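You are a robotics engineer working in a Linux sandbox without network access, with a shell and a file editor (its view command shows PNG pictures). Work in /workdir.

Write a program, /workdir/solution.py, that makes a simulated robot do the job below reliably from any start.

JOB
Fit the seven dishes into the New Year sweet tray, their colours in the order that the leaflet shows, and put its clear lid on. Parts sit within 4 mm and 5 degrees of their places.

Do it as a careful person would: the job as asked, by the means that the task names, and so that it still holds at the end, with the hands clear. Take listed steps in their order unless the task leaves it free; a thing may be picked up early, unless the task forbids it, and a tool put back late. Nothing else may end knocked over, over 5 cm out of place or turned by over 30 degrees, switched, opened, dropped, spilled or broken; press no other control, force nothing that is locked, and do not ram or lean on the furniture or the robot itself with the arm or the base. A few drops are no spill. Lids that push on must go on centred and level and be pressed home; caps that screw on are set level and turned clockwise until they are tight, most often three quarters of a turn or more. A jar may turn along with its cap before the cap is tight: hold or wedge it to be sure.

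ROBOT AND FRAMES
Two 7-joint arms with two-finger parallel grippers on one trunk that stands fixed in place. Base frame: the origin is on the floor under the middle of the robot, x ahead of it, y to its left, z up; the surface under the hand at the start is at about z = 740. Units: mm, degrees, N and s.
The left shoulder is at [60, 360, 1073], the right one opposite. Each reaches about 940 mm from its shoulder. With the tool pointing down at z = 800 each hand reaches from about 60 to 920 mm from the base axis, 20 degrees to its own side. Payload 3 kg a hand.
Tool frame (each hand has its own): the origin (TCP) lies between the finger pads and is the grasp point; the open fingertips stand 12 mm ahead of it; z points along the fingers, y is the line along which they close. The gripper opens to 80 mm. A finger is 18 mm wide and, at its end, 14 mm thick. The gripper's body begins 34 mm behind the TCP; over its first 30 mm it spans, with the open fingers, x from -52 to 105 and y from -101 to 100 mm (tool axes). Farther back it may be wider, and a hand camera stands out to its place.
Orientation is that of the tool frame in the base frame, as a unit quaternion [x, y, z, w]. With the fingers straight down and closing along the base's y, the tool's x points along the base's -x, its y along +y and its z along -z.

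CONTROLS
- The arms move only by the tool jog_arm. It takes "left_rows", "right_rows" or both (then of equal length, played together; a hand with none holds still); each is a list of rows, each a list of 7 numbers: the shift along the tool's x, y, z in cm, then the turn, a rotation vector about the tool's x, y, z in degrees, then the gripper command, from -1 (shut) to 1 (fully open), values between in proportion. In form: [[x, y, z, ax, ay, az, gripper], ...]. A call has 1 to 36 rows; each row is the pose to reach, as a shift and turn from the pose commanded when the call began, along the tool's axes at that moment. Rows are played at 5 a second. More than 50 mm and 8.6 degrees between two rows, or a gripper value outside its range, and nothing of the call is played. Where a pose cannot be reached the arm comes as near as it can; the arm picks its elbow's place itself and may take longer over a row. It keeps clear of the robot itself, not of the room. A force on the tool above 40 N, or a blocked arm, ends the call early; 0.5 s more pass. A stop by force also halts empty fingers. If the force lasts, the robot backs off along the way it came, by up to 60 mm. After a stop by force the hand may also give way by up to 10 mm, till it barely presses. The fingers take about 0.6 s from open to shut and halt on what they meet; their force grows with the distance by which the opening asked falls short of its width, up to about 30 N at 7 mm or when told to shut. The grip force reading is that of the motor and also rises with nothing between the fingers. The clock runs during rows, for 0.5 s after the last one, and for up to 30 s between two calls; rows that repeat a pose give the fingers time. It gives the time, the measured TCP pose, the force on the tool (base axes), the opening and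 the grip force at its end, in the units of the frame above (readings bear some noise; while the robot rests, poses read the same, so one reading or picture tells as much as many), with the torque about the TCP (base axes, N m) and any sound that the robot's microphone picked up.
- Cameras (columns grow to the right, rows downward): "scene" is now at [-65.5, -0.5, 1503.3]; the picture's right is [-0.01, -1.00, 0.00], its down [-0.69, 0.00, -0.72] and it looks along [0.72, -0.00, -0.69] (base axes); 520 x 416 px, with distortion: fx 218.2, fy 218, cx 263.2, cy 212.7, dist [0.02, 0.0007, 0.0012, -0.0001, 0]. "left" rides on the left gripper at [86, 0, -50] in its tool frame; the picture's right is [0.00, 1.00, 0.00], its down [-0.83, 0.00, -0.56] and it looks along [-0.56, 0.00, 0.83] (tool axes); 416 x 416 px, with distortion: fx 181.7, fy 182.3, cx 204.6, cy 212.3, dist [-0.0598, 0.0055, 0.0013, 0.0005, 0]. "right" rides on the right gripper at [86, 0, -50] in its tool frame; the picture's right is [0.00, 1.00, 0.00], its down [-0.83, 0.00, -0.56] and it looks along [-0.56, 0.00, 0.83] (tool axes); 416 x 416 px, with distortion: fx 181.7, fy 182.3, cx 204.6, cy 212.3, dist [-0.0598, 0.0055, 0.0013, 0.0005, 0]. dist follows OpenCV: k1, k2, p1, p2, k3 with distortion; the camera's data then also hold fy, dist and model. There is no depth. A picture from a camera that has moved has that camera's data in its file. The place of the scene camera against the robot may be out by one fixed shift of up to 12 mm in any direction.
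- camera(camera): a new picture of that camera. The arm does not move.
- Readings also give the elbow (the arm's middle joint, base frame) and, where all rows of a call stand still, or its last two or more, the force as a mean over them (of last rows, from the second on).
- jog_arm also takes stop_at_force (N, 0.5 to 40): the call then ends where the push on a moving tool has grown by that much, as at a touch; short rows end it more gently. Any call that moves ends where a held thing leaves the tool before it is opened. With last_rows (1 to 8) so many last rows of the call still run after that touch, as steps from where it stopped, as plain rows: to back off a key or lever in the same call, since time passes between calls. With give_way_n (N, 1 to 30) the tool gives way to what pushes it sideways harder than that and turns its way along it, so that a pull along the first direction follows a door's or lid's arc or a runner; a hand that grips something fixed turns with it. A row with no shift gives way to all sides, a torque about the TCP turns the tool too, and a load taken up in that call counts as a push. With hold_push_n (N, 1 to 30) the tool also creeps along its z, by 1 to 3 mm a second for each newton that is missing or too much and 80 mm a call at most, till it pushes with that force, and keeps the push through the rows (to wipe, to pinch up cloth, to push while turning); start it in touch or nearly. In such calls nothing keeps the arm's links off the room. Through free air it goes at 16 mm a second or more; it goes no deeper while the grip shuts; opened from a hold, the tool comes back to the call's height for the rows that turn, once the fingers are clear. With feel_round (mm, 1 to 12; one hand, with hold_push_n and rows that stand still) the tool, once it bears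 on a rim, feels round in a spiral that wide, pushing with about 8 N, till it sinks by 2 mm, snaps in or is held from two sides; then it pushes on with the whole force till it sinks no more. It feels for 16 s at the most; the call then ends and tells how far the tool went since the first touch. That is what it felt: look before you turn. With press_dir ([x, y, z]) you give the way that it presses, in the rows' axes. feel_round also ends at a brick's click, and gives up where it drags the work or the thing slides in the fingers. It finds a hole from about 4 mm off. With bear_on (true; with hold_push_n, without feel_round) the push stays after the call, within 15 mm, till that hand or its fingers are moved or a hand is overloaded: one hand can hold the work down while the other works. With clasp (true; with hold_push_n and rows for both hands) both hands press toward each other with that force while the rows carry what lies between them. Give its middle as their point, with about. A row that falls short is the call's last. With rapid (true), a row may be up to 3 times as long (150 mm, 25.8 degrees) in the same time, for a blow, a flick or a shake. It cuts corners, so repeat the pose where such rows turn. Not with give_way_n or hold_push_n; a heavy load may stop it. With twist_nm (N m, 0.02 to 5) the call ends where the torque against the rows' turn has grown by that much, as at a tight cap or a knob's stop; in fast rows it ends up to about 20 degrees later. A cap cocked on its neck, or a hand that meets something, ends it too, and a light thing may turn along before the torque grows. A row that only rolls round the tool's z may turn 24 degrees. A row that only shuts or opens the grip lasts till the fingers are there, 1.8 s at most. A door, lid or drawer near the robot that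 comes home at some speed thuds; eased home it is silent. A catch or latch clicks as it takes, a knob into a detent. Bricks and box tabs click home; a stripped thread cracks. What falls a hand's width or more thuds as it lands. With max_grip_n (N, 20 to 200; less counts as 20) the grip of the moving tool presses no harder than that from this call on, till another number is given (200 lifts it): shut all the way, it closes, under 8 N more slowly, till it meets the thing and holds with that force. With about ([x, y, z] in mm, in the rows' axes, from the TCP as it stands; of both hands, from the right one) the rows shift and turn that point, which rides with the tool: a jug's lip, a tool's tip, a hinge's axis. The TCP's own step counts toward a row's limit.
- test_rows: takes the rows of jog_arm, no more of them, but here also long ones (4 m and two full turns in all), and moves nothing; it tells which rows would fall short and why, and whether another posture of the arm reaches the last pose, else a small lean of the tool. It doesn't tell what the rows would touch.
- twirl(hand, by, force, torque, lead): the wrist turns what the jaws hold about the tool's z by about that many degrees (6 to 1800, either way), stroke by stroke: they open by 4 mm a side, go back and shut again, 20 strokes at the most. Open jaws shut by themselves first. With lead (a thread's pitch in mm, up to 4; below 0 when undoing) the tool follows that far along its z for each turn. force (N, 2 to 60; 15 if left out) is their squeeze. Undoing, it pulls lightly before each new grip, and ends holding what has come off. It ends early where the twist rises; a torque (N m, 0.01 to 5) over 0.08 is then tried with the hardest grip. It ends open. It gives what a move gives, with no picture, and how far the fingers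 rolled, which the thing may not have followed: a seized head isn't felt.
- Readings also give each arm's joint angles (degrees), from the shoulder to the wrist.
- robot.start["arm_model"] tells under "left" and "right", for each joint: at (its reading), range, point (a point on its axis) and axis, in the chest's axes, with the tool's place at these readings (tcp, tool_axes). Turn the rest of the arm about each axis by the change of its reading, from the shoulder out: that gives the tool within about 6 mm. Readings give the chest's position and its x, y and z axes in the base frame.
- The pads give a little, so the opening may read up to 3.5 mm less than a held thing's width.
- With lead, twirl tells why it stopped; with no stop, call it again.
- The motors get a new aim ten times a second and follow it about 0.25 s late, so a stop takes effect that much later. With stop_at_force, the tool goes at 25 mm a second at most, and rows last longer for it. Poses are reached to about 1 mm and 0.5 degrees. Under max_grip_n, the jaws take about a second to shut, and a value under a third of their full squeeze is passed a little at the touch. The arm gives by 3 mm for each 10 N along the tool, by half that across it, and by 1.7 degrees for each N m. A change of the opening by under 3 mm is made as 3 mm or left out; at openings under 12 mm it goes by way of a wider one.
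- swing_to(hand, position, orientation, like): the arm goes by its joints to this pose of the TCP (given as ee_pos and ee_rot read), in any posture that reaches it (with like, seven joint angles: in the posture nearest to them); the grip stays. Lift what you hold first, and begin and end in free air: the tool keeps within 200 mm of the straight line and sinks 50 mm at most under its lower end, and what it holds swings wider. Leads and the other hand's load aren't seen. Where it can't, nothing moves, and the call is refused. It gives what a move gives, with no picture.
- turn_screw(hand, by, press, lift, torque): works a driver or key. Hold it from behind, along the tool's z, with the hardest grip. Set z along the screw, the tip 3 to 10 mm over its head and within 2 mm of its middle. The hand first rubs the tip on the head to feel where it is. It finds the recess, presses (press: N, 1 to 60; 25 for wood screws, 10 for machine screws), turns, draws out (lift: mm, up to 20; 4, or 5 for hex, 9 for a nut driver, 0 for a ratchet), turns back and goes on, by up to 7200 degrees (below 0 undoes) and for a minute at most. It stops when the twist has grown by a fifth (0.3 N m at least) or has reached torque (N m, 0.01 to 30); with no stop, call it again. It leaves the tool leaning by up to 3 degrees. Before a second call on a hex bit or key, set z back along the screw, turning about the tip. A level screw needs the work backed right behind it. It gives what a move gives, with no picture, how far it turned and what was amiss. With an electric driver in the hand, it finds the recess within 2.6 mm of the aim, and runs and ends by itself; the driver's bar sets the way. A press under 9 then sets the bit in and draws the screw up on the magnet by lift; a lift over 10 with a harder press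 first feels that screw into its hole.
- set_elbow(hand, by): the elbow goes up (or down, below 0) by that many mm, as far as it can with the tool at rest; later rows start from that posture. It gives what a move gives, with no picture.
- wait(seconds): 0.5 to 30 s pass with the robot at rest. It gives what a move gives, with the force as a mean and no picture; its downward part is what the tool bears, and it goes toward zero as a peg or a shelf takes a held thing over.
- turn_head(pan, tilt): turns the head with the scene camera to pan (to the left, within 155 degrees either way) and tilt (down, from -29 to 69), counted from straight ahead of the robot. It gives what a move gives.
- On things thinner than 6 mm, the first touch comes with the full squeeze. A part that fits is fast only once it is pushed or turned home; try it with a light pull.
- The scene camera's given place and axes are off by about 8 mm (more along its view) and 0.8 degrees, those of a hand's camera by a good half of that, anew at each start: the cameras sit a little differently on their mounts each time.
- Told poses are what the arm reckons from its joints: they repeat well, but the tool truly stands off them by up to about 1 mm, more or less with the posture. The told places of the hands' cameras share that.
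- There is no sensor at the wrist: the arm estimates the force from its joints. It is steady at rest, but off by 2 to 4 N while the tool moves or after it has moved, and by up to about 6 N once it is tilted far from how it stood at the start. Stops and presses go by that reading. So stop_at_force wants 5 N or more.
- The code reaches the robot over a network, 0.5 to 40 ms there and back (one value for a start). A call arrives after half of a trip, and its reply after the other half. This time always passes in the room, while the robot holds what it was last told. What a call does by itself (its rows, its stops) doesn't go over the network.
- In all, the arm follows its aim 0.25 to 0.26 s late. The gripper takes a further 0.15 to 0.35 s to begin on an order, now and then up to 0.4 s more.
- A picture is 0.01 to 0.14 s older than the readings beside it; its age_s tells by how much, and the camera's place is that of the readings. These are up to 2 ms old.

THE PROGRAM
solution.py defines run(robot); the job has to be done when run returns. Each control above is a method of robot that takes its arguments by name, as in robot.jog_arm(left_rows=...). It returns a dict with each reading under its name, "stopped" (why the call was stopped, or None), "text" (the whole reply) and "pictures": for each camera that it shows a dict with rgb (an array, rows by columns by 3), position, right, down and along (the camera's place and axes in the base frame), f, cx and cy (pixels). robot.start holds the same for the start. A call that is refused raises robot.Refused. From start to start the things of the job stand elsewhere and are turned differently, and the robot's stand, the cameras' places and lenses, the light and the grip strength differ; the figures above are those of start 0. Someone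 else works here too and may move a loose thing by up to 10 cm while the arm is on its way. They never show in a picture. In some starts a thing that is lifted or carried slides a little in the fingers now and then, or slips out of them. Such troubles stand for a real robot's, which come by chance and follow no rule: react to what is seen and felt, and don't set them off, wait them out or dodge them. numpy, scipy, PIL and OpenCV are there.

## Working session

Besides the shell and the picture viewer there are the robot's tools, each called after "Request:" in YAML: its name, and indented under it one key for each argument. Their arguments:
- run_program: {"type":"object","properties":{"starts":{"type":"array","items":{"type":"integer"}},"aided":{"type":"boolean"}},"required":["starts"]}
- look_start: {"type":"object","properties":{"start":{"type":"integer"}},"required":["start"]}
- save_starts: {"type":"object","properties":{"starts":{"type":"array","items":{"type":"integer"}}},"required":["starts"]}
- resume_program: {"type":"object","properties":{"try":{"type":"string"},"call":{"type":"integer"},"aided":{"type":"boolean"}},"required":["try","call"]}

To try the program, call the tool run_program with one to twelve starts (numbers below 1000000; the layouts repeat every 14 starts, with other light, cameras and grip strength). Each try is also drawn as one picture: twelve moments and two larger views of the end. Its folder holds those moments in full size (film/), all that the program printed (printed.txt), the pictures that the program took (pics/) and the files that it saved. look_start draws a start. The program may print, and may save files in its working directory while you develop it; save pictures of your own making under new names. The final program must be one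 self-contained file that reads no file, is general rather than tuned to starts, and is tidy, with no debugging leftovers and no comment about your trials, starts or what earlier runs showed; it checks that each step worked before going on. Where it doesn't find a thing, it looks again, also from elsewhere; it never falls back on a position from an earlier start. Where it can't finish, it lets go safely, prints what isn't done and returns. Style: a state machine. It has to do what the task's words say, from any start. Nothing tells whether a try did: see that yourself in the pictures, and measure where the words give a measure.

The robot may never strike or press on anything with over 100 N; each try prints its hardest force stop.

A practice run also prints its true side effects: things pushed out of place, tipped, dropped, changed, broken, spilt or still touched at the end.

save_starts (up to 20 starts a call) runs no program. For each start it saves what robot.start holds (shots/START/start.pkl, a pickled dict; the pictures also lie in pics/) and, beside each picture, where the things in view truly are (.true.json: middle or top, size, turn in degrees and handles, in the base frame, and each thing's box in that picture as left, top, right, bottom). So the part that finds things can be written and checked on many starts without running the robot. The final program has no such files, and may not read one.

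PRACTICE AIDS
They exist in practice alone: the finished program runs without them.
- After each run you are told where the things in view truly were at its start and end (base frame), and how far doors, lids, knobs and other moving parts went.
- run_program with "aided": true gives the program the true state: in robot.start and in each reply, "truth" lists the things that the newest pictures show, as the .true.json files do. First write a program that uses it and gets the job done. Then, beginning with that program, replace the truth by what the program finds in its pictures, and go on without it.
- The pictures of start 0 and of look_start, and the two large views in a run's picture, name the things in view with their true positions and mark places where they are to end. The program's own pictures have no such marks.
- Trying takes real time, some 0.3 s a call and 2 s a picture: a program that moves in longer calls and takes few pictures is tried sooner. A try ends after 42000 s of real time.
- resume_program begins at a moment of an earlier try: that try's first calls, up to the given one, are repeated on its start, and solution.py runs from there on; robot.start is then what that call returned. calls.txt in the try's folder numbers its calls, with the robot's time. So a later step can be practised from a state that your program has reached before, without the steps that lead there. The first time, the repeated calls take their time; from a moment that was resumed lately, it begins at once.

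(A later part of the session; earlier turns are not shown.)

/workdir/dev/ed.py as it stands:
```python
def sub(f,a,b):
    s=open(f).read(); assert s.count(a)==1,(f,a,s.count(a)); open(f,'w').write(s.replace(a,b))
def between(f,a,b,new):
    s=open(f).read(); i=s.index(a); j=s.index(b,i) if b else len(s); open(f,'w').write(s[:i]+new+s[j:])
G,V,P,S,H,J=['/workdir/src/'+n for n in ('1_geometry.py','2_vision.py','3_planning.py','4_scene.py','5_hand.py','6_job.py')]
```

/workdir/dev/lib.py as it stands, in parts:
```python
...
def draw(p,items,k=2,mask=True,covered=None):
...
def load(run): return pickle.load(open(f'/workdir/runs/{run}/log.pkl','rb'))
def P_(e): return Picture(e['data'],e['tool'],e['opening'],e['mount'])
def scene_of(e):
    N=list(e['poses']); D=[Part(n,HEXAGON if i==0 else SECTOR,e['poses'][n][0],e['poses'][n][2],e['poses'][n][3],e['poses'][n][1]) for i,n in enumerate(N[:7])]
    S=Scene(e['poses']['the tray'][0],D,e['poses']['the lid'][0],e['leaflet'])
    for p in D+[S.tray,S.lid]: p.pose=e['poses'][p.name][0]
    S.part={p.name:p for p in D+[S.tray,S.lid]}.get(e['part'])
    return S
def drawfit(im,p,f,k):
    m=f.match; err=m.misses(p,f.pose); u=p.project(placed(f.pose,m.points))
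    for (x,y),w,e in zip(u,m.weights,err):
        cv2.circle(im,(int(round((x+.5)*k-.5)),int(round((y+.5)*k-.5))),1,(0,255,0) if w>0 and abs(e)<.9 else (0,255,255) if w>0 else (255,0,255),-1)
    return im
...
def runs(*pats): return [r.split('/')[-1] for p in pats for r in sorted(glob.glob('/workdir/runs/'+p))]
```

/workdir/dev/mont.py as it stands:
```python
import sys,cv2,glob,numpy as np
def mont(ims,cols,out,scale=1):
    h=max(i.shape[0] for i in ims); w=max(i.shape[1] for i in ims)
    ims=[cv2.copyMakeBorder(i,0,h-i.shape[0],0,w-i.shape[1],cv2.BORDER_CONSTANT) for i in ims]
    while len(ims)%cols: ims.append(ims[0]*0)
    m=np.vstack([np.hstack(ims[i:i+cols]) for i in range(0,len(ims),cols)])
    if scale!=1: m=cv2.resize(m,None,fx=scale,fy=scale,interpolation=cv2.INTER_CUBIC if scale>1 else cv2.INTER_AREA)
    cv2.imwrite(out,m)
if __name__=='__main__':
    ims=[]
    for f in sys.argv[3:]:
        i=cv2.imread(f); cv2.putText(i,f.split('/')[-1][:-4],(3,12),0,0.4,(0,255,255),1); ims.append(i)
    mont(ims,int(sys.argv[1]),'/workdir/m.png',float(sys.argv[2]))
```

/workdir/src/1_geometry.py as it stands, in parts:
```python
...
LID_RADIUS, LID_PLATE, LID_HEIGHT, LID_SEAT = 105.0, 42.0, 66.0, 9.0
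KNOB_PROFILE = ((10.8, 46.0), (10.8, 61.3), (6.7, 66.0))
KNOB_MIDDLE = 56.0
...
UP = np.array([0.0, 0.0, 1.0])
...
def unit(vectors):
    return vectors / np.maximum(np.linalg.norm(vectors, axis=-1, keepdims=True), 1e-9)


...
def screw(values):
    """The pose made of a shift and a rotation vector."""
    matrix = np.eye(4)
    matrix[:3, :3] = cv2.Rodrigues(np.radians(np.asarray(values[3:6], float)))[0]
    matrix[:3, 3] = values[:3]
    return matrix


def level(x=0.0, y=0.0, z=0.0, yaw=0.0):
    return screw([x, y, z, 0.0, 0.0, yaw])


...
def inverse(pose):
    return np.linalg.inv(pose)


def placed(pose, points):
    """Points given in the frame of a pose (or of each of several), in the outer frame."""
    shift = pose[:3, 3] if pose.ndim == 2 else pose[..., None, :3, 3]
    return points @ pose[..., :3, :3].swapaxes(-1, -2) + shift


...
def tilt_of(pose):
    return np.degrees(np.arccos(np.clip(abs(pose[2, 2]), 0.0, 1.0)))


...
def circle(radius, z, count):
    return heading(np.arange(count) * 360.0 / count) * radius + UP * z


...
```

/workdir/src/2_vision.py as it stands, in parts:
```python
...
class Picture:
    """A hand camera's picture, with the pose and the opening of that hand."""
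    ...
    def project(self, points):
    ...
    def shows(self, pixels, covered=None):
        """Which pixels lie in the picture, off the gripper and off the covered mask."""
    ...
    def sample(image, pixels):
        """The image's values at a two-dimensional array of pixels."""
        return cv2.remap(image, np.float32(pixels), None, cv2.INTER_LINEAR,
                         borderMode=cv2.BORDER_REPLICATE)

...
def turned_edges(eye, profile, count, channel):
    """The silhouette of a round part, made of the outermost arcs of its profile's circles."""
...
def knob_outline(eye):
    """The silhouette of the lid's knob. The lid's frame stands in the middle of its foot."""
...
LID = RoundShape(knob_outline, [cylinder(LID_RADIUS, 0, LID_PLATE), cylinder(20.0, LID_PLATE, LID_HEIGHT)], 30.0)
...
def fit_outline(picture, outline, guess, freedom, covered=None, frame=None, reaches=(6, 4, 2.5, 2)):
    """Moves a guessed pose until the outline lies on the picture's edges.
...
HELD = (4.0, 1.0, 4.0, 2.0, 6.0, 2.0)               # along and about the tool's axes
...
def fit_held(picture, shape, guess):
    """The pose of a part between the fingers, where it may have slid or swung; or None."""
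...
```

```bash
cd /workdir/dev; python - <<'P'
from ed import *
sub(G,'KNOB_PROFILE = ((10.8, 46.0), (10.8, 61.3), (6.7, 66.0))','KNOB_PROFILE = ((11.0, 45.0), (11.0, 62.0), (7.0, 66.0))')
P
cat > t13.py <<'P'
from lib import *
ims=[]
for run in runs('017*','019*'):
  for e in load(run):
    if e['part']=='the lid' and e['state']=='align':
        p=P_(e); S=scene_of(e); t=e['truth']['clear tray lid']; T=level(*t['centre'][:2],t['foot_top_z'][0])
        H=fit_held(p,LID,S.lid.pose); f=fit_outline(p,knob_outline,H,HELD,frame=p.tool); f0=fit_outline(p,knob_outline,S.lid.pose,HELD,frame=p.tool)
        print(run,e['n'],'held',H[:3,3]-T[:3,3],'%.1f'%tilt_of(H),'%.2f'%f.support,'first',f0.pose[:3,3]-T[:3,3],'%.1f %.2f'%(tilt_of(f0.pose),f0.support),'prior',S.lid.pose[:3,3]-T[:3,3],t['tilt'],t['foot_top_z'])
        k=5; im=drawfit(draw(p,[],k),p,f0,k); u=(p.project(T[:3,3]+UP*56)*k).astype(int); ims.append(im[u[1]-180:u[1]+180,u[0]-180:u[0]+180])
cv2.imwrite('../m.png',np.vstack([np.hstack(ims[:4]),np.hstack(ims[4:8])]))
P
python t13.py
```

```text
017_start5 229 held [-12.59   5.22   5.06] 17.5 0.95 first [-0.67 -0.23 -0.23] 0.2 0.79 prior [ 0.73 -0.7   0.6 ] 0 [797.0, 864.0]
017_start8 222 held [-2.14 13.1   5.86] 17.6 0.88 first [ 2.85 -0.08  1.09] 1.9 0.76 prior [ 1.04 -1.24  1.69] 0 [795.0, 863.0]
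017_start8 238 held [-0.39  1.8   1.51] 1.3 0.84 first [-0.39  1.8   1.51] 1.3 0.80 prior [1.16 0.93 1.88] 0 [796.0, 865.0]
019_start14 204 held [-10.29   5.02   3.95] 14.7 0.84 first [ 0.22 -0.58  0.45] 0.5 0.68 prior [-0.35 -0.32  1.3 ] 1 [796.0, 864.0]
019_start15 225 held [ 1.38  0.14 -0.21] 1.3 0.77 first [ 1.38  0.14 -0.21] 1.3 0.82 prior [-0.07  0.63  0.08] 0 [798.0, 865.0]
019_start18 228 held [-2.47 -0.32 -0.75] 2.3 0.92 first [-2.47 -0.32 -0.75] 2.3 0.92 prior [ 0.39 -0.18  0.58] 0 [798.0, 865.0]
019_start20 230 held [-13.68   5.92   8.06] 21.9 0.79 first [ 0.77 -0.52  0.17] 0.5 0.65 prior [ 0.99 -0.87  1.9 ] 1 [796.0, 865.0]
019_start20 232 held [-4.38  1.93 18.18] 5.3 0.72 first [-3.55  1.59 18.72] 4.7 0.71 prior [ 1.11 -0.96 22.06] 8 [775.0, 877.0]
019_start20 237 held [-0.58  1.05 15.45] 0.3 0.70 first [-3.42  2.04 17.52] 4.0 0.72 prior [ 0.82 -0.05 20.76] 8 [777.0, 880.0]
019_start21 199 held [-1.37 -0.52  1.79] 1.2 0.91 first [-1.37 -0.52  1.79] 1.2 0.92 prior [-0.13 -0.76  1.96] 1 [796.0, 866.0]
019_start23 263 held [-12.96   8.21   5.05] 18.5 1.00 first [-1.6   0.81 -0.05] 0.9 0.77 prior [-0.38  0.93  0.78] 0 [798.0, 865.0]
```

View /workdir/m.png

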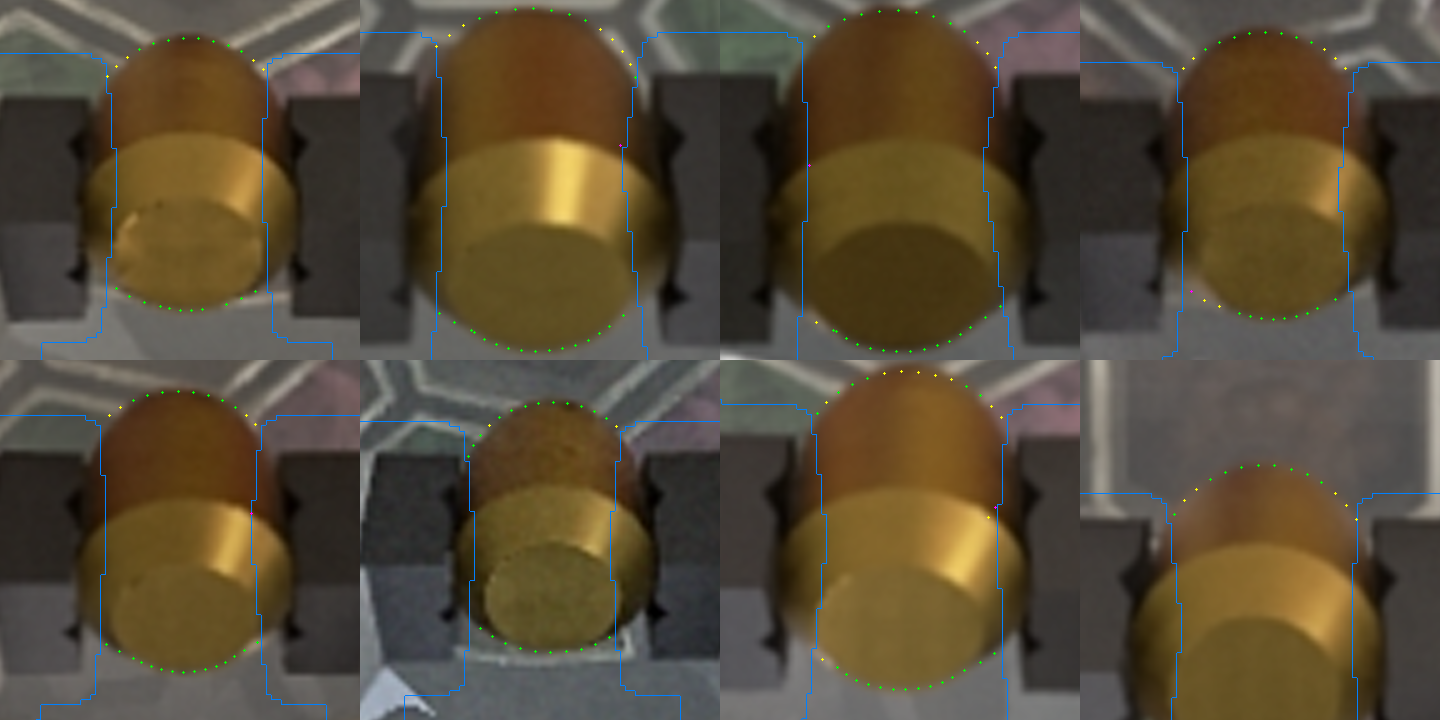

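```bash
cd /workdir; grep -n -A22 'choose>approach the lid' runs/019_start20/trace.txt | cut -c1-260; grep -A14 'choose>approach the lid' runs/017_start8/trace.txt runs/017_start8/printed.txt 2>/dev/null | cut -c1-260 | head -40
```

```text
88:#222 choose>approach the lid right final tilt 15 m84/74 roll 93/75 cost 0.1 goal (754.8 -44.5 749.0 y5.1 t0.0) 
89-#224 approach>grip (821.5 -331.6 739.9 y0.0 t0.0) TRUE [820.0, -331.0] y-96.0 t0 z740.0 
90-     held: slip [ 6.4 -0.2 -1.8] [ -0.2 -18.5  -0.1] sup 0.88
91-#230 align>carry (743.2 -39.4 803.2 y6.4 t18.2) TRUE [754.0, -44.0] y-91.0 t1 z796.0 tray(754.3 -43.9 740.0 y-115.0 t0.0) TRUE [754.0, -43.0] y-115.0 t0 z740.0 rel(0.6 -11.9 54.2 y121.4 t18.2) 
92-     held: slip [-1.4 -0.1  1. ] [-0.1 -2.4 -0.2] sup 0.92
93-#232 align>lower (751.5 -42.8 795.2 y5.1 t2.7) TRUE [753.0, -43.0] y-91.0 t8 z775.0 tray(755.3 -43.9 740.0 y-114.9 t0.0) TRUE [754.0, -43.0] y-115.0 t0 z740.0 rel(0.6 -3.8 46.2 y120.0 t2.7) 
94-     #234 jog 9 [749.9, -41.7, 834.8] F [-1.9, 2.3, -1.4] w 21.6 stopped in row 7 (right hand): the force on the tool changed by as much as  
95-#235 lower>carry (756.2 -44.3 779.7 y5.0 t0.2) 
96-     held: slip [-0.6  0.1  0.6] [-0.2 -1.3 -0.1] sup 0.88
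97-#237 align>lower (753.4 -43.8 796.8 y5.0 t1.2) TRUE [754.0, -44.0] y-90.0 t8 z777.0 tray(755.4 -44.0 740.0 y-114.9 t0.0) TRUE [754.0, -43.0] y-115.0 t0 z740.0 rel(0.7 -1.9 47.8 y119.9 t1.2) 
98-     #240 jog 21 [749.2, -41.7, 806.5] F [-0.5, 1.6, -0.2] w 21.6 stopped in row 21 (right hand): the force on the tool changed by as much as 
99-     #241 jog 15 [749.3, -41.5, 806.4] F [-5.5, -1.7, 13.9] w 21.6  
100-#241 lower>let_go (756.0 -44.6 750.6 y4.8 t0.5) 
101-#245 check>choose (754.9 -43.7 750.5 y4.8 t0.5) TRUE [752.0, -43.0] y-88.0 t0 z749.0 tray(755.6 -44.1 740.0 y-114.9 t0.0) TRUE [754.0, -43.0] y-115.0 t0 z740.0 rel(-0.1 -0.8 1.5 y119.7 t0.5) SEATED 
102-#245 choose>finish  
103-#247 finish>None  
104-RESULT OK worst [2. 2.] {'drop': 2, 'forced': 0, 'retry': 1, 'search': 0, 'aside': 0, 'nogrip': 0}
runs/017_start8/printed.txt:#213 choose>approach the lid right final tilt 15 m73/38 roll 63/30 cost 0.4 goal (755.3 -55.9 746.0 y-11.3 t0.0) 
runs/017_start8/printed.txt-#216 approach>grip (814.9 -338.0 740.0 y0.0 t0.0) TRUE tray [815.0, -337.0] y-97.0 t0 z740.0 
runs/017_start8/printed.txt-     #218 jog 9 [814.1, -335.4, 799.2] F [-0.2, -1.2, -0.9] w 43.7  
runs/017_start8/printed.txt-#219 grip>lift w21.4 
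runs/017_start8/printed.txt-#221 carry>align w21.4 
runs/017_start8/printed.txt-     held: slip [-0.4 -0.4  0.1] [-0.2  0.6 -0.1] sup 1.00
runs/017_start8/printed.txt-     tray sup 0.62 view 0.81 n641 (756.7 -56.2 740.2 y-71.3 t0.0)
runs/017_start8/printed.txt-     tray sup 0.62 view 0.81 n641 (756.7 -56.2 740.1 y-71.3 t0.0)
runs/017_start8/printed.txt-     tray sup 0.62 view 0.81 n641 (756.7 -56.2 740.1 y-71.3 t0.0)
runs/017_start8/printed.txt-     tray sup 0.62 view 0.81 n641 (756.7 -56.2 740.1 y-71.3 t0.0)
runs/017_start8/printed.txt-#222 align>lower (756.3 -56.4 796.5 y-11.1 t0.8) TRUE tray [755.0, -55.0] y-108.0 t0 z795.0 tray(756.7 -56.2 740.0 y-71.3 t0.0) TRUE swee [757.0, -56.0] y-72.0 t0 z740.0 rel(0.1 -0.4 50.5 y60.2 t0.8) 
runs/017_start8/printed.txt-     #224 jog 10 [754.9, -54.2, 823.2] F [-1.2, 0.1, -2.9] w 21.4  
runs/017_start8/printed.txt-     #225 jog 21 [756.0, -53.4, 808.1] F [-0.1, -0.4, -1.3] w 21.4 stopped in row 19 (right hand): the force on the tool changed by as much as was asked; the commanded pose now lies on the row's line, as far along as the tool got 
runs/017_start8/printed.txt-     #226 jog 15 [756.9, -52.7, 808.0] F [-8.7, -5.0, 23.8] w 21.4  
runs/017_start8/printed.txt-#226 lower>let_go (758.6 -55.3 749.4 y-11.6 t0.4) 
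--
runs/017_start8/printed.txt:#230 choose>approach the lid right final tilt 15 m92/94 roll 120/120 cost 0.6 goal (756.7 -56.6 746.0 y-11.3 t0.0) 
runs/017_start8/printed.txt-     tray sup 0.74 view 0.95 n753 (756.9 -56.2 740.7 y-71.5 t0.1)
runs/017_start8/printed.txt-     tray sup 0.74 view 0.95 n753 (756.9 -56.2 740.7 y-71.5 t0.1)
runs/017_start8/printed.txt-     tray sup 0.73 view 0.95 n754 (756.9 -56.2 740.7 y-71.5 t0.1)
runs/017_start8/printed.txt-     tray sup 0.73 view 0.95 n754 (756.9 -56.2 740.7 y-71.5 t0.1)
runs/017_start8/printed.txt-#232 approach>grip (758.6 -53.7 749.4 y-11.6 t0.0) TRUE tray [758.0, -55.0] y-108.0 t0 z749.0 
runs/017_start8/printed.txt-     #234 jog 9 [756.0, -54.5, 807.9] F [-1.1, -1.2, -0.1] w 44.5  
runs/017_start8/printed.txt-#235 grip>lift w21.4 
runs/017_start8/printed.txt-#237 carry>align w21.4 
runs/017_start8/printed.txt-     held: slip [-0.1 -0.7 -0.1] [ 0.2 -0.7 -0.1] sup 1.00
runs/017_start8/printed.txt-     tray sup 0.62 view 0.94 n741 (757.1 -56.0 740.6 y-71.2 t0.1)
runs/017_start8/printed.txt-     tray sup 0.63 view 0.94 n741 (757.1 -56.0 740.6 y-71.2 t0.1)
runs/017_start8/printed.txt-     tray sup 0.63 view 0.94 n741 (757.1 -56.0 740.6 y-71.2 t0.1)
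runs/017_start8/printed.txt-#238 align>lower (756.0 -55.5 797.9 y-11.1 t1.0) TRUE tray [756.0, -57.0] y-107.0 t0 z796.0 tray(757.1 -56.0 740.0 y-71.2 t0.0) TRUE swee [757.0, -56.0] y-72.0 t0 z740.0 rel(-0.8 -0.8 51.9 y60.1 t1.0) 
runs/017_start8/printed.txt-     #240 jog 10 [754.3, -57.7, 822.4] F [-0.2, -1.0, -3.0] w 21.4  
```

```bash
cd /workdir/dev; cat > t14.py <<'P'
from lib import *
ims=[]
for run,ns in (('019_start20',(230,232,237)),('019_start21',(199,)),('017_start5',(229,)),('019_start18',(228,))):
  for e in load(run):
    if e['n'] in ns:
        p=P_(e); t=e['truth']['clear tray lid']; T=level(*t['centre'][:2],t['foot_top_z'][0])
        ims.append(cv2.resize(np.uint8(np.clip(p.rgb[...,::-1]*1.3,0,255)),None,fx=1.4,fy=1.4,interpolation=cv2.INTER_CUBIC))
cv2.imwrite('../m.png',np.vstack([np.hstack(ims[:3]),np.hstack(ims[3:6])]))
P
python t14.py
```

```text
(no output)
```

View /workdir/m.png

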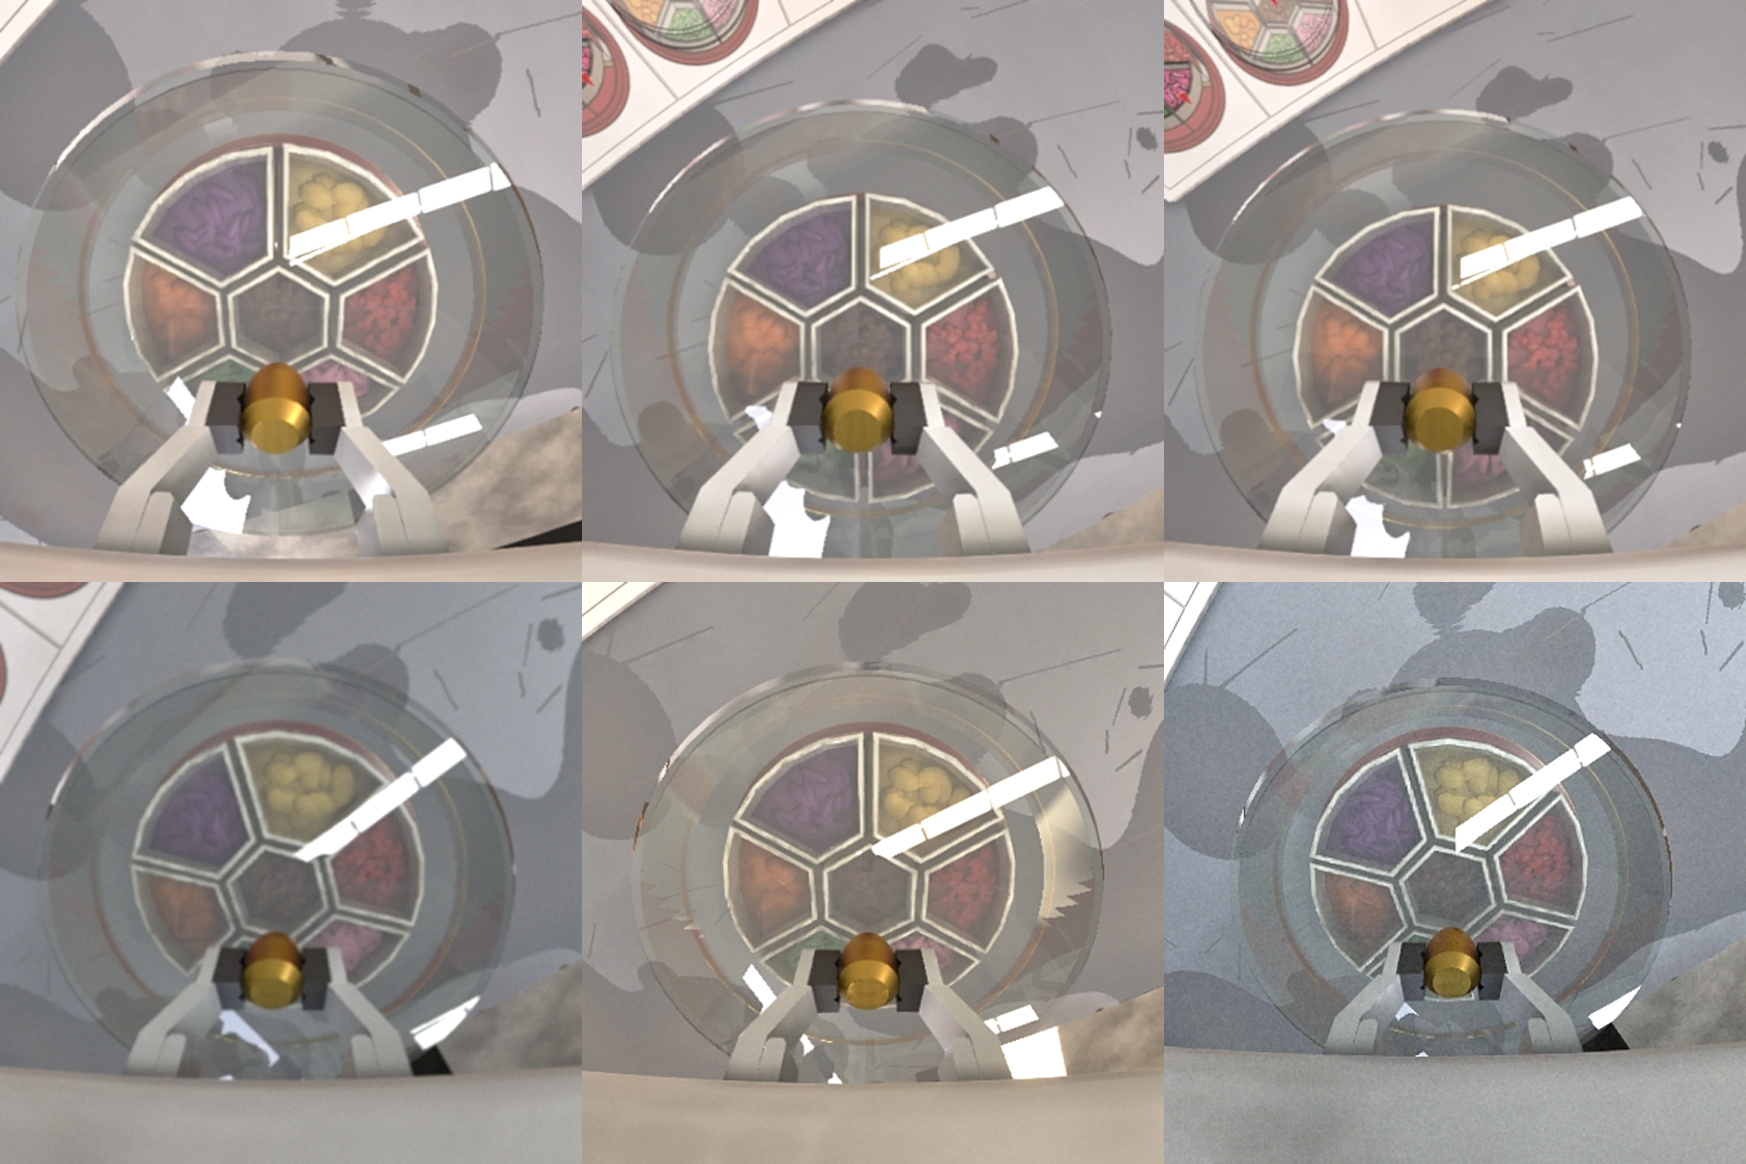

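```bash
cd /workdir/dev; cat > t15.py <<'P'
from lib import *
D=[]
for run in runs('017*','019*'):
  L=load(run); M={e['side']:e['mount'] for e in L}; k=0
  for e in L:
    t=e['truth'].get('clear tray lid')
    if t and t['tilt']<=1 and (e['part']=='the lid' and e['state'] in('approach','check','align') or e['state']=='survey'):
        k+=1
        if k>9: break
        p=Picture(e['data'],e['tool'],e['opening'],M[e['side']]); T=level(*t['centre'][:2],(t['foot_top_z'][0]+t['foot_top_z'][1]-67)/2)
        u=p.project(T[:3,3]+UP*56)
        if np.linalg.norm(p.eye-T[:3,3]-UP*56)<330 and p.shows(u): D.append((e['state'],p,T))
R=np.arange(80,112,.5); Z=np.arange(-4,50,1.)
out=[]
for st in ('align','approach','check','survey'):
    A=np.zeros((len(Z),len(R))); n=0
    for s,p,T in D:
        if s!=st: continue
        n+=1; im=np.log(p.channels[LIGHT]+10)
        for i,z in enumerate(Z):
            pts=placed(T,circle(1,0,120)[None]*R[:,None,None]+UP*z); o=placed(T,circle(1,0,120)[None]*(R[:,None,None]+.5)+UP*z)
            u,v=p.project(pts),p.project(o); d=unit(v-u); ok=p.shows(u)
            g=np.clip(p.sample(im,u+d*.7)-p.sample(im,u-d*.7),-.1,.1); A[i]+=(g*ok).sum(1)/np.maximum(ok.sum(1),1)
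    A/=n; i,j=np.unravel_index(A.argmax(),A.shape); print(st,n,Z[i],R[j],A.max(),[(int(z),float(R[A[i].argmax()]),round(A[i].max(),3)) for i,z in enumerate(Z) if i%6==4])
    out.append(cv2.resize(np.uint8(np.clip(128+A[::-1]*2500,0,255)),None,fx=5,fy=10,interpolation=0))
cv2.imwrite('../m.png',np.hstack(out))
ims=[]
for st in ('approach','check','survey'):
    for s,p,T in [d for d in D if d[0]==st][:3]: ims.append(cv2.resize(np.uint8(np.clip(p.rgb[...,::-1]*1.3,0,255)),None,fx=1.2,fy=1.2,interpolation=cv2.INTER_CUBIC))
cv2.imwrite('../m2.png',np.vstack([np.hstack(ims[i:i+3]) for i in (0,3,6)]))
P
python t15.py
```

```text
align 8 39.0 104.0 0.021249444300715424 [(0, 85.0, np.float64(0.01)), (6, 104.0, np.float64(0.015)), (12, 82.5, np.float64(0.005)), (18, 91.0, np.float64(0.003)), (24, 110.5, np.float64(0.005)), (30, 106.0, np.float64(0.008)), (36, 108.0, np.float64(0.012)), (42, 100.0, np.float64(0.013)), (48, 100.5, np.float64(0.005))]
approach 14 38.0 105.0 0.049028700961830894 [(0, 107.0, np.float64(0.009)), (6, 104.0, np.float64(0.017)), (12, 99.5, np.float64(0.01)), (18, 110.5, np.float64(0.012)), (24, 109.0, np.float64(0.012)), (30, 108.0, np.float64(0.017)), (36, 106.0, np.float64(0.045)), (42, 103.5, np.float64(0.038)), (48, 101.5, np.float64(0.022))]
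check 8 29.0 91.5 0.06065111366621082 [(0, 106.0, np.float64(0.019)), (6, 96.5, np.float64(0.023)), (12, 95.5, np.float64(0.028)), (18, 94.5, np.float64(0.036)), (24, 93.0, np.float64(0.047)), (30, 91.5, np.float64(0.06)), (36, 106.0, np.float64(0.035)), (42, 103.0, np.float64(0.028)), (48, 102.0, np.float64(0.017))]
survey 8 4.0 107.0 0.03421022283408294 [(0, 108.0, np.float64(0.021)), (6, 107.5, np.float64(0.033)), (12, 109.5, np.float64(0.025)), (18, 111.0, np.float64(0.028)), (24, 111.5, np.float64(0.029)), (30, 108.0, np.float64(0.024)), (36, 111.5, np.float64(0.013)), (42, 111.5, np.float64(0.007)), (48, 87.0, np.float64(0.005))]
```

View /workdir/m.png

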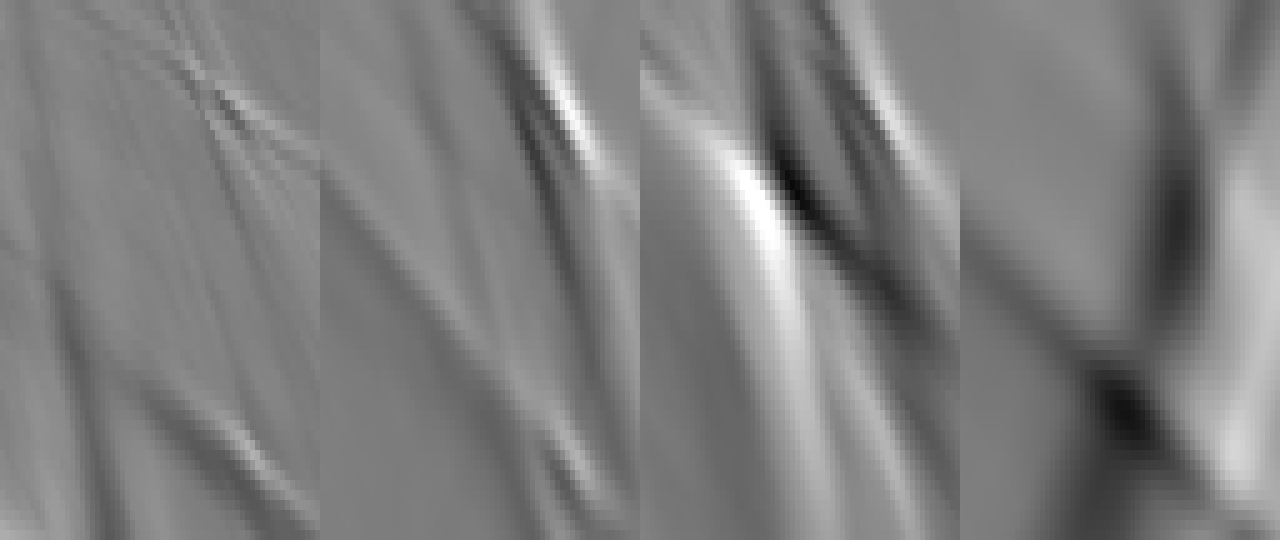

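View /workdir/m2.png

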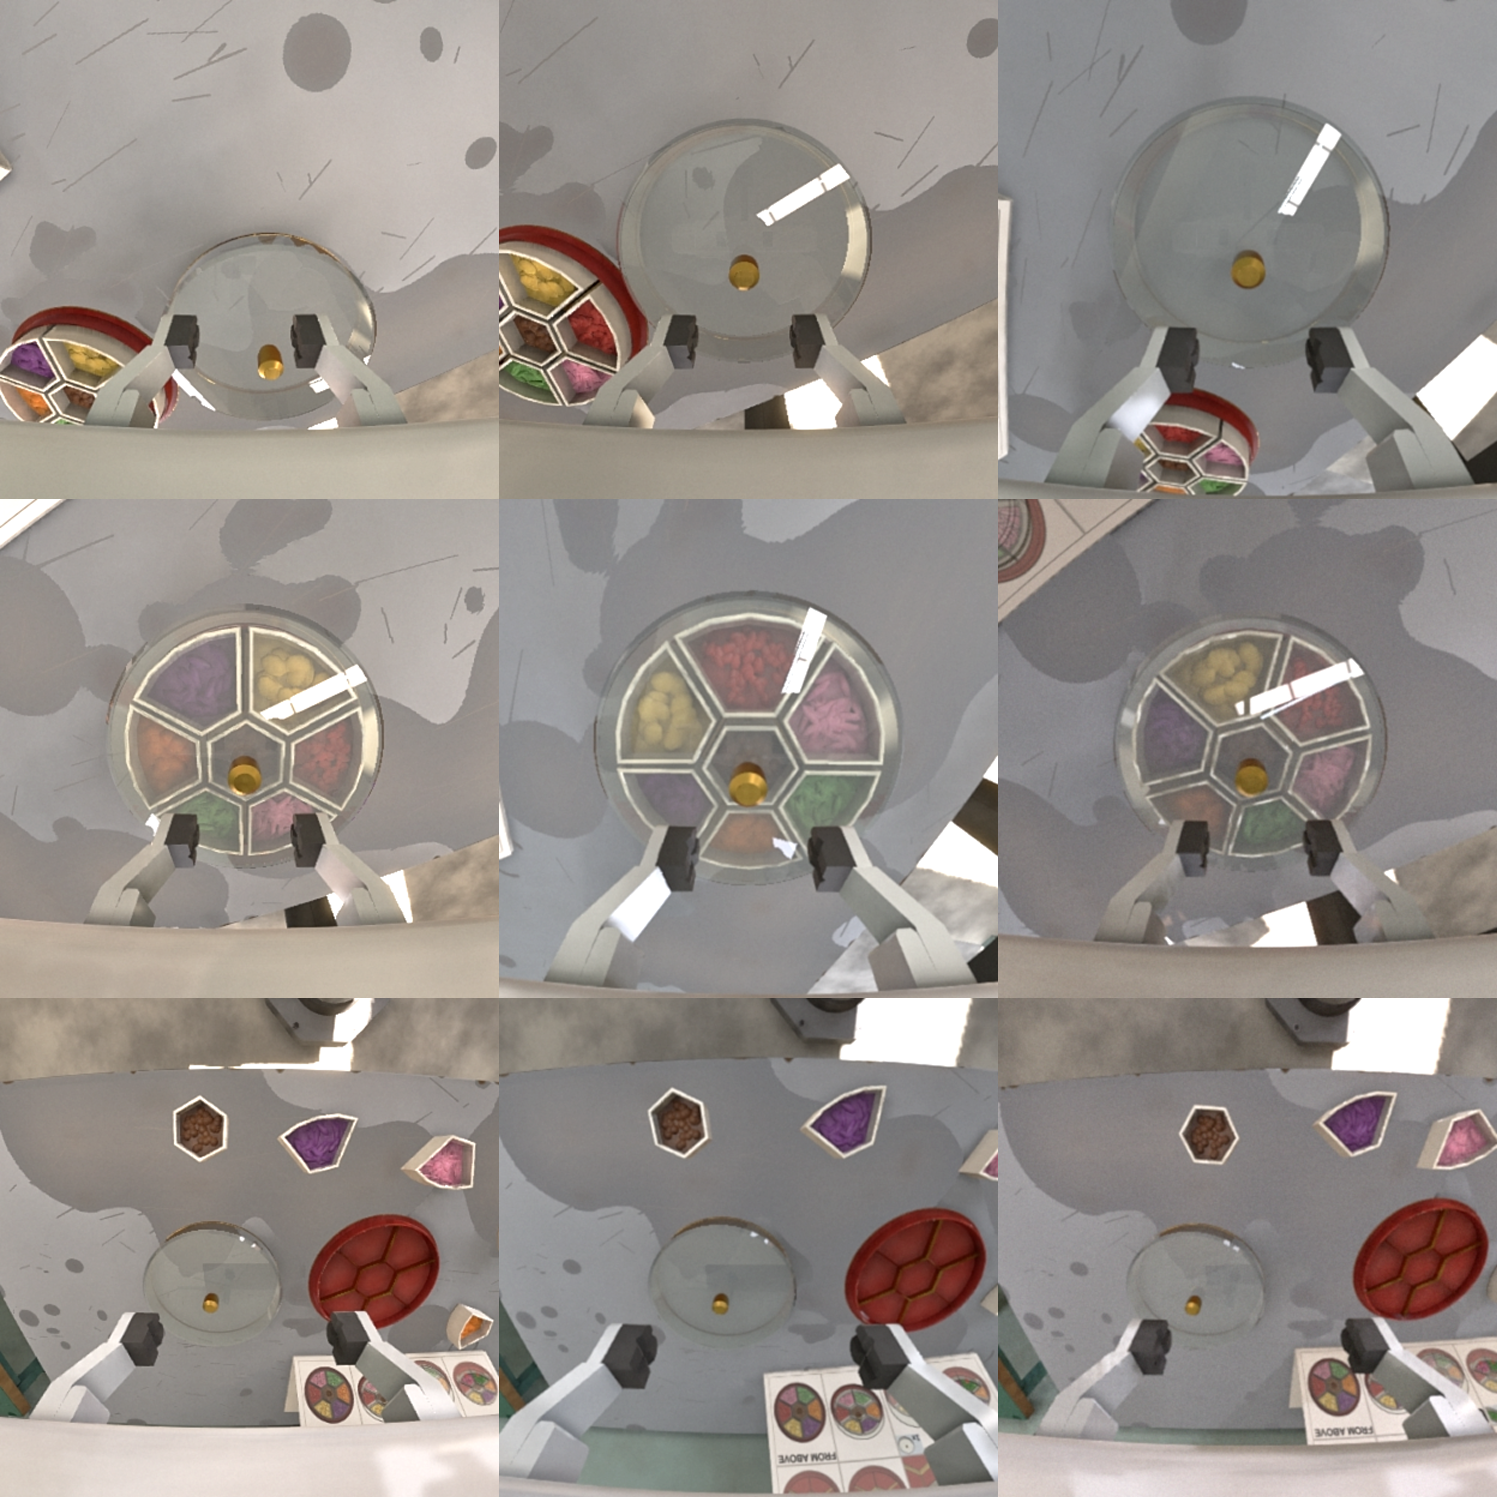

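```bash
cd /workdir/dev; cat > t16.py <<'P'
from lib import *
D=[]
for run in runs('017*','019*'):
  for e in load(run):
    if e['part']=='the lid' and e['state']=='align':
        t=e['truth']['clear tray lid']; D.append((run,e['n'],P_(e),t,scene_of(e).lid.pose))
def lid_outline(eye): return np.vstack([knob_outline(eye)]+turned_edges(eye,((104.7,38.5),),90,LIGHT))
for run,n,p,t,prior in D:
    c=np.array(t['centre']); s=''
    if t['tilt']>2: s='TILTED'
    for ol,fr in ((lid_outline,HELD),(knob_outline,(4,1,4,.5,1,.5))):
      for sw in (0,-5,5):
        g=p.tool@screw([0,0,0,0,sw,0])@inverse(p.tool)@prior
        f=fit_outline(p,ol,g,fr,frame=p.tool); s+=' | %.1f %.1f %.2f'%(np.linalg.norm((placed(f.pose,UP*33)-c)[:2]),tilt_of(f.pose),f.support)
      s+='    '
    print(run,n,t['tilt'],s)
P
python t16.py
```

```text
017_start5 229 0  | 1.2 1.4 0.47 | 1.8 4.8 0.47 | 0.6 4.2 0.31     | 0.6 0.4 0.80 | 1.8 4.7 0.87 | 1.2 5.2 0.79    
017_start8 222 0  | 1.1 0.9 0.47 | 2.2 3.1 0.39 | 1.1 0.9 0.48     | 0.9 0.4 0.69 | 1.7 4.7 0.61 | 2.3 5.1 0.59    
017_start8 238 0  | 0.7 0.4 0.52 | 1.3 4.2 0.38 | 0.7 0.6 0.36     | 0.8 0.6 0.67 | 1.3 4.9 0.85 | 1.4 4.9 0.56    
019_start14 204 1  | 1.4 0.5 0.64 | 1.1 5.3 0.46 | 1.4 0.5 0.64     | 0.5 0.4 0.68 | 1.5 4.6 0.78 | 1.7 5.4 0.67    
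019_start15 225 0  | 2.0 0.7 0.60 | 3.5 1.4 0.54 | 0.8 1.1 0.41     | 0.3 0.4 0.85 | 1.7 5.1 0.79 | 1.5 4.9 0.74    
019_start18 228 0  | 1.8 0.7 0.61 | 1.6 5.9 0.55 | 1.0 0.5 0.51     | 1.1 0.2 0.85 | 1.6 5.1 0.92 | 1.9 4.8 0.78    
019_start20 230 1  | 0.6 1.1 0.53 | 0.2 5.3 0.43 | 0.6 1.1 0.53     | 0.6 0.3 0.61 | 0.5 4.6 0.67 | 2.5 5.2 0.64    
019_start20 232 8 TILTED | 1.2 3.9 0.30 | 1.4 6.1 0.24 | 2.0 8.1 0.51     | 0.7 0.4 0.68 | 1.4 5.4 0.78 | 0.7 4.6 0.72    
019_start20 237 8 TILTED | 0.5 4.7 0.23 | 1.8 5.6 0.22 | 1.7 8.9 0.47     | 1.0 0.1 0.67 | 1.8 5.0 0.67 | 0.1 4.9 0.67    
019_start21 199 1  | 0.8 2.3 0.41 | 2.2 2.5 0.43 | 2.4 6.0 0.30     | 0.8 0.3 0.84 | 1.5 5.3 0.91 | 1.7 4.5 0.79    
019_start23 263 0  | 1.5 0.8 0.49 | 3.4 3.0 0.43 | 0.3 3.9 0.28     | 1.2 0.1 0.73 | 2.5 5.1 0.83 | 0.3 4.8 0.74    
```

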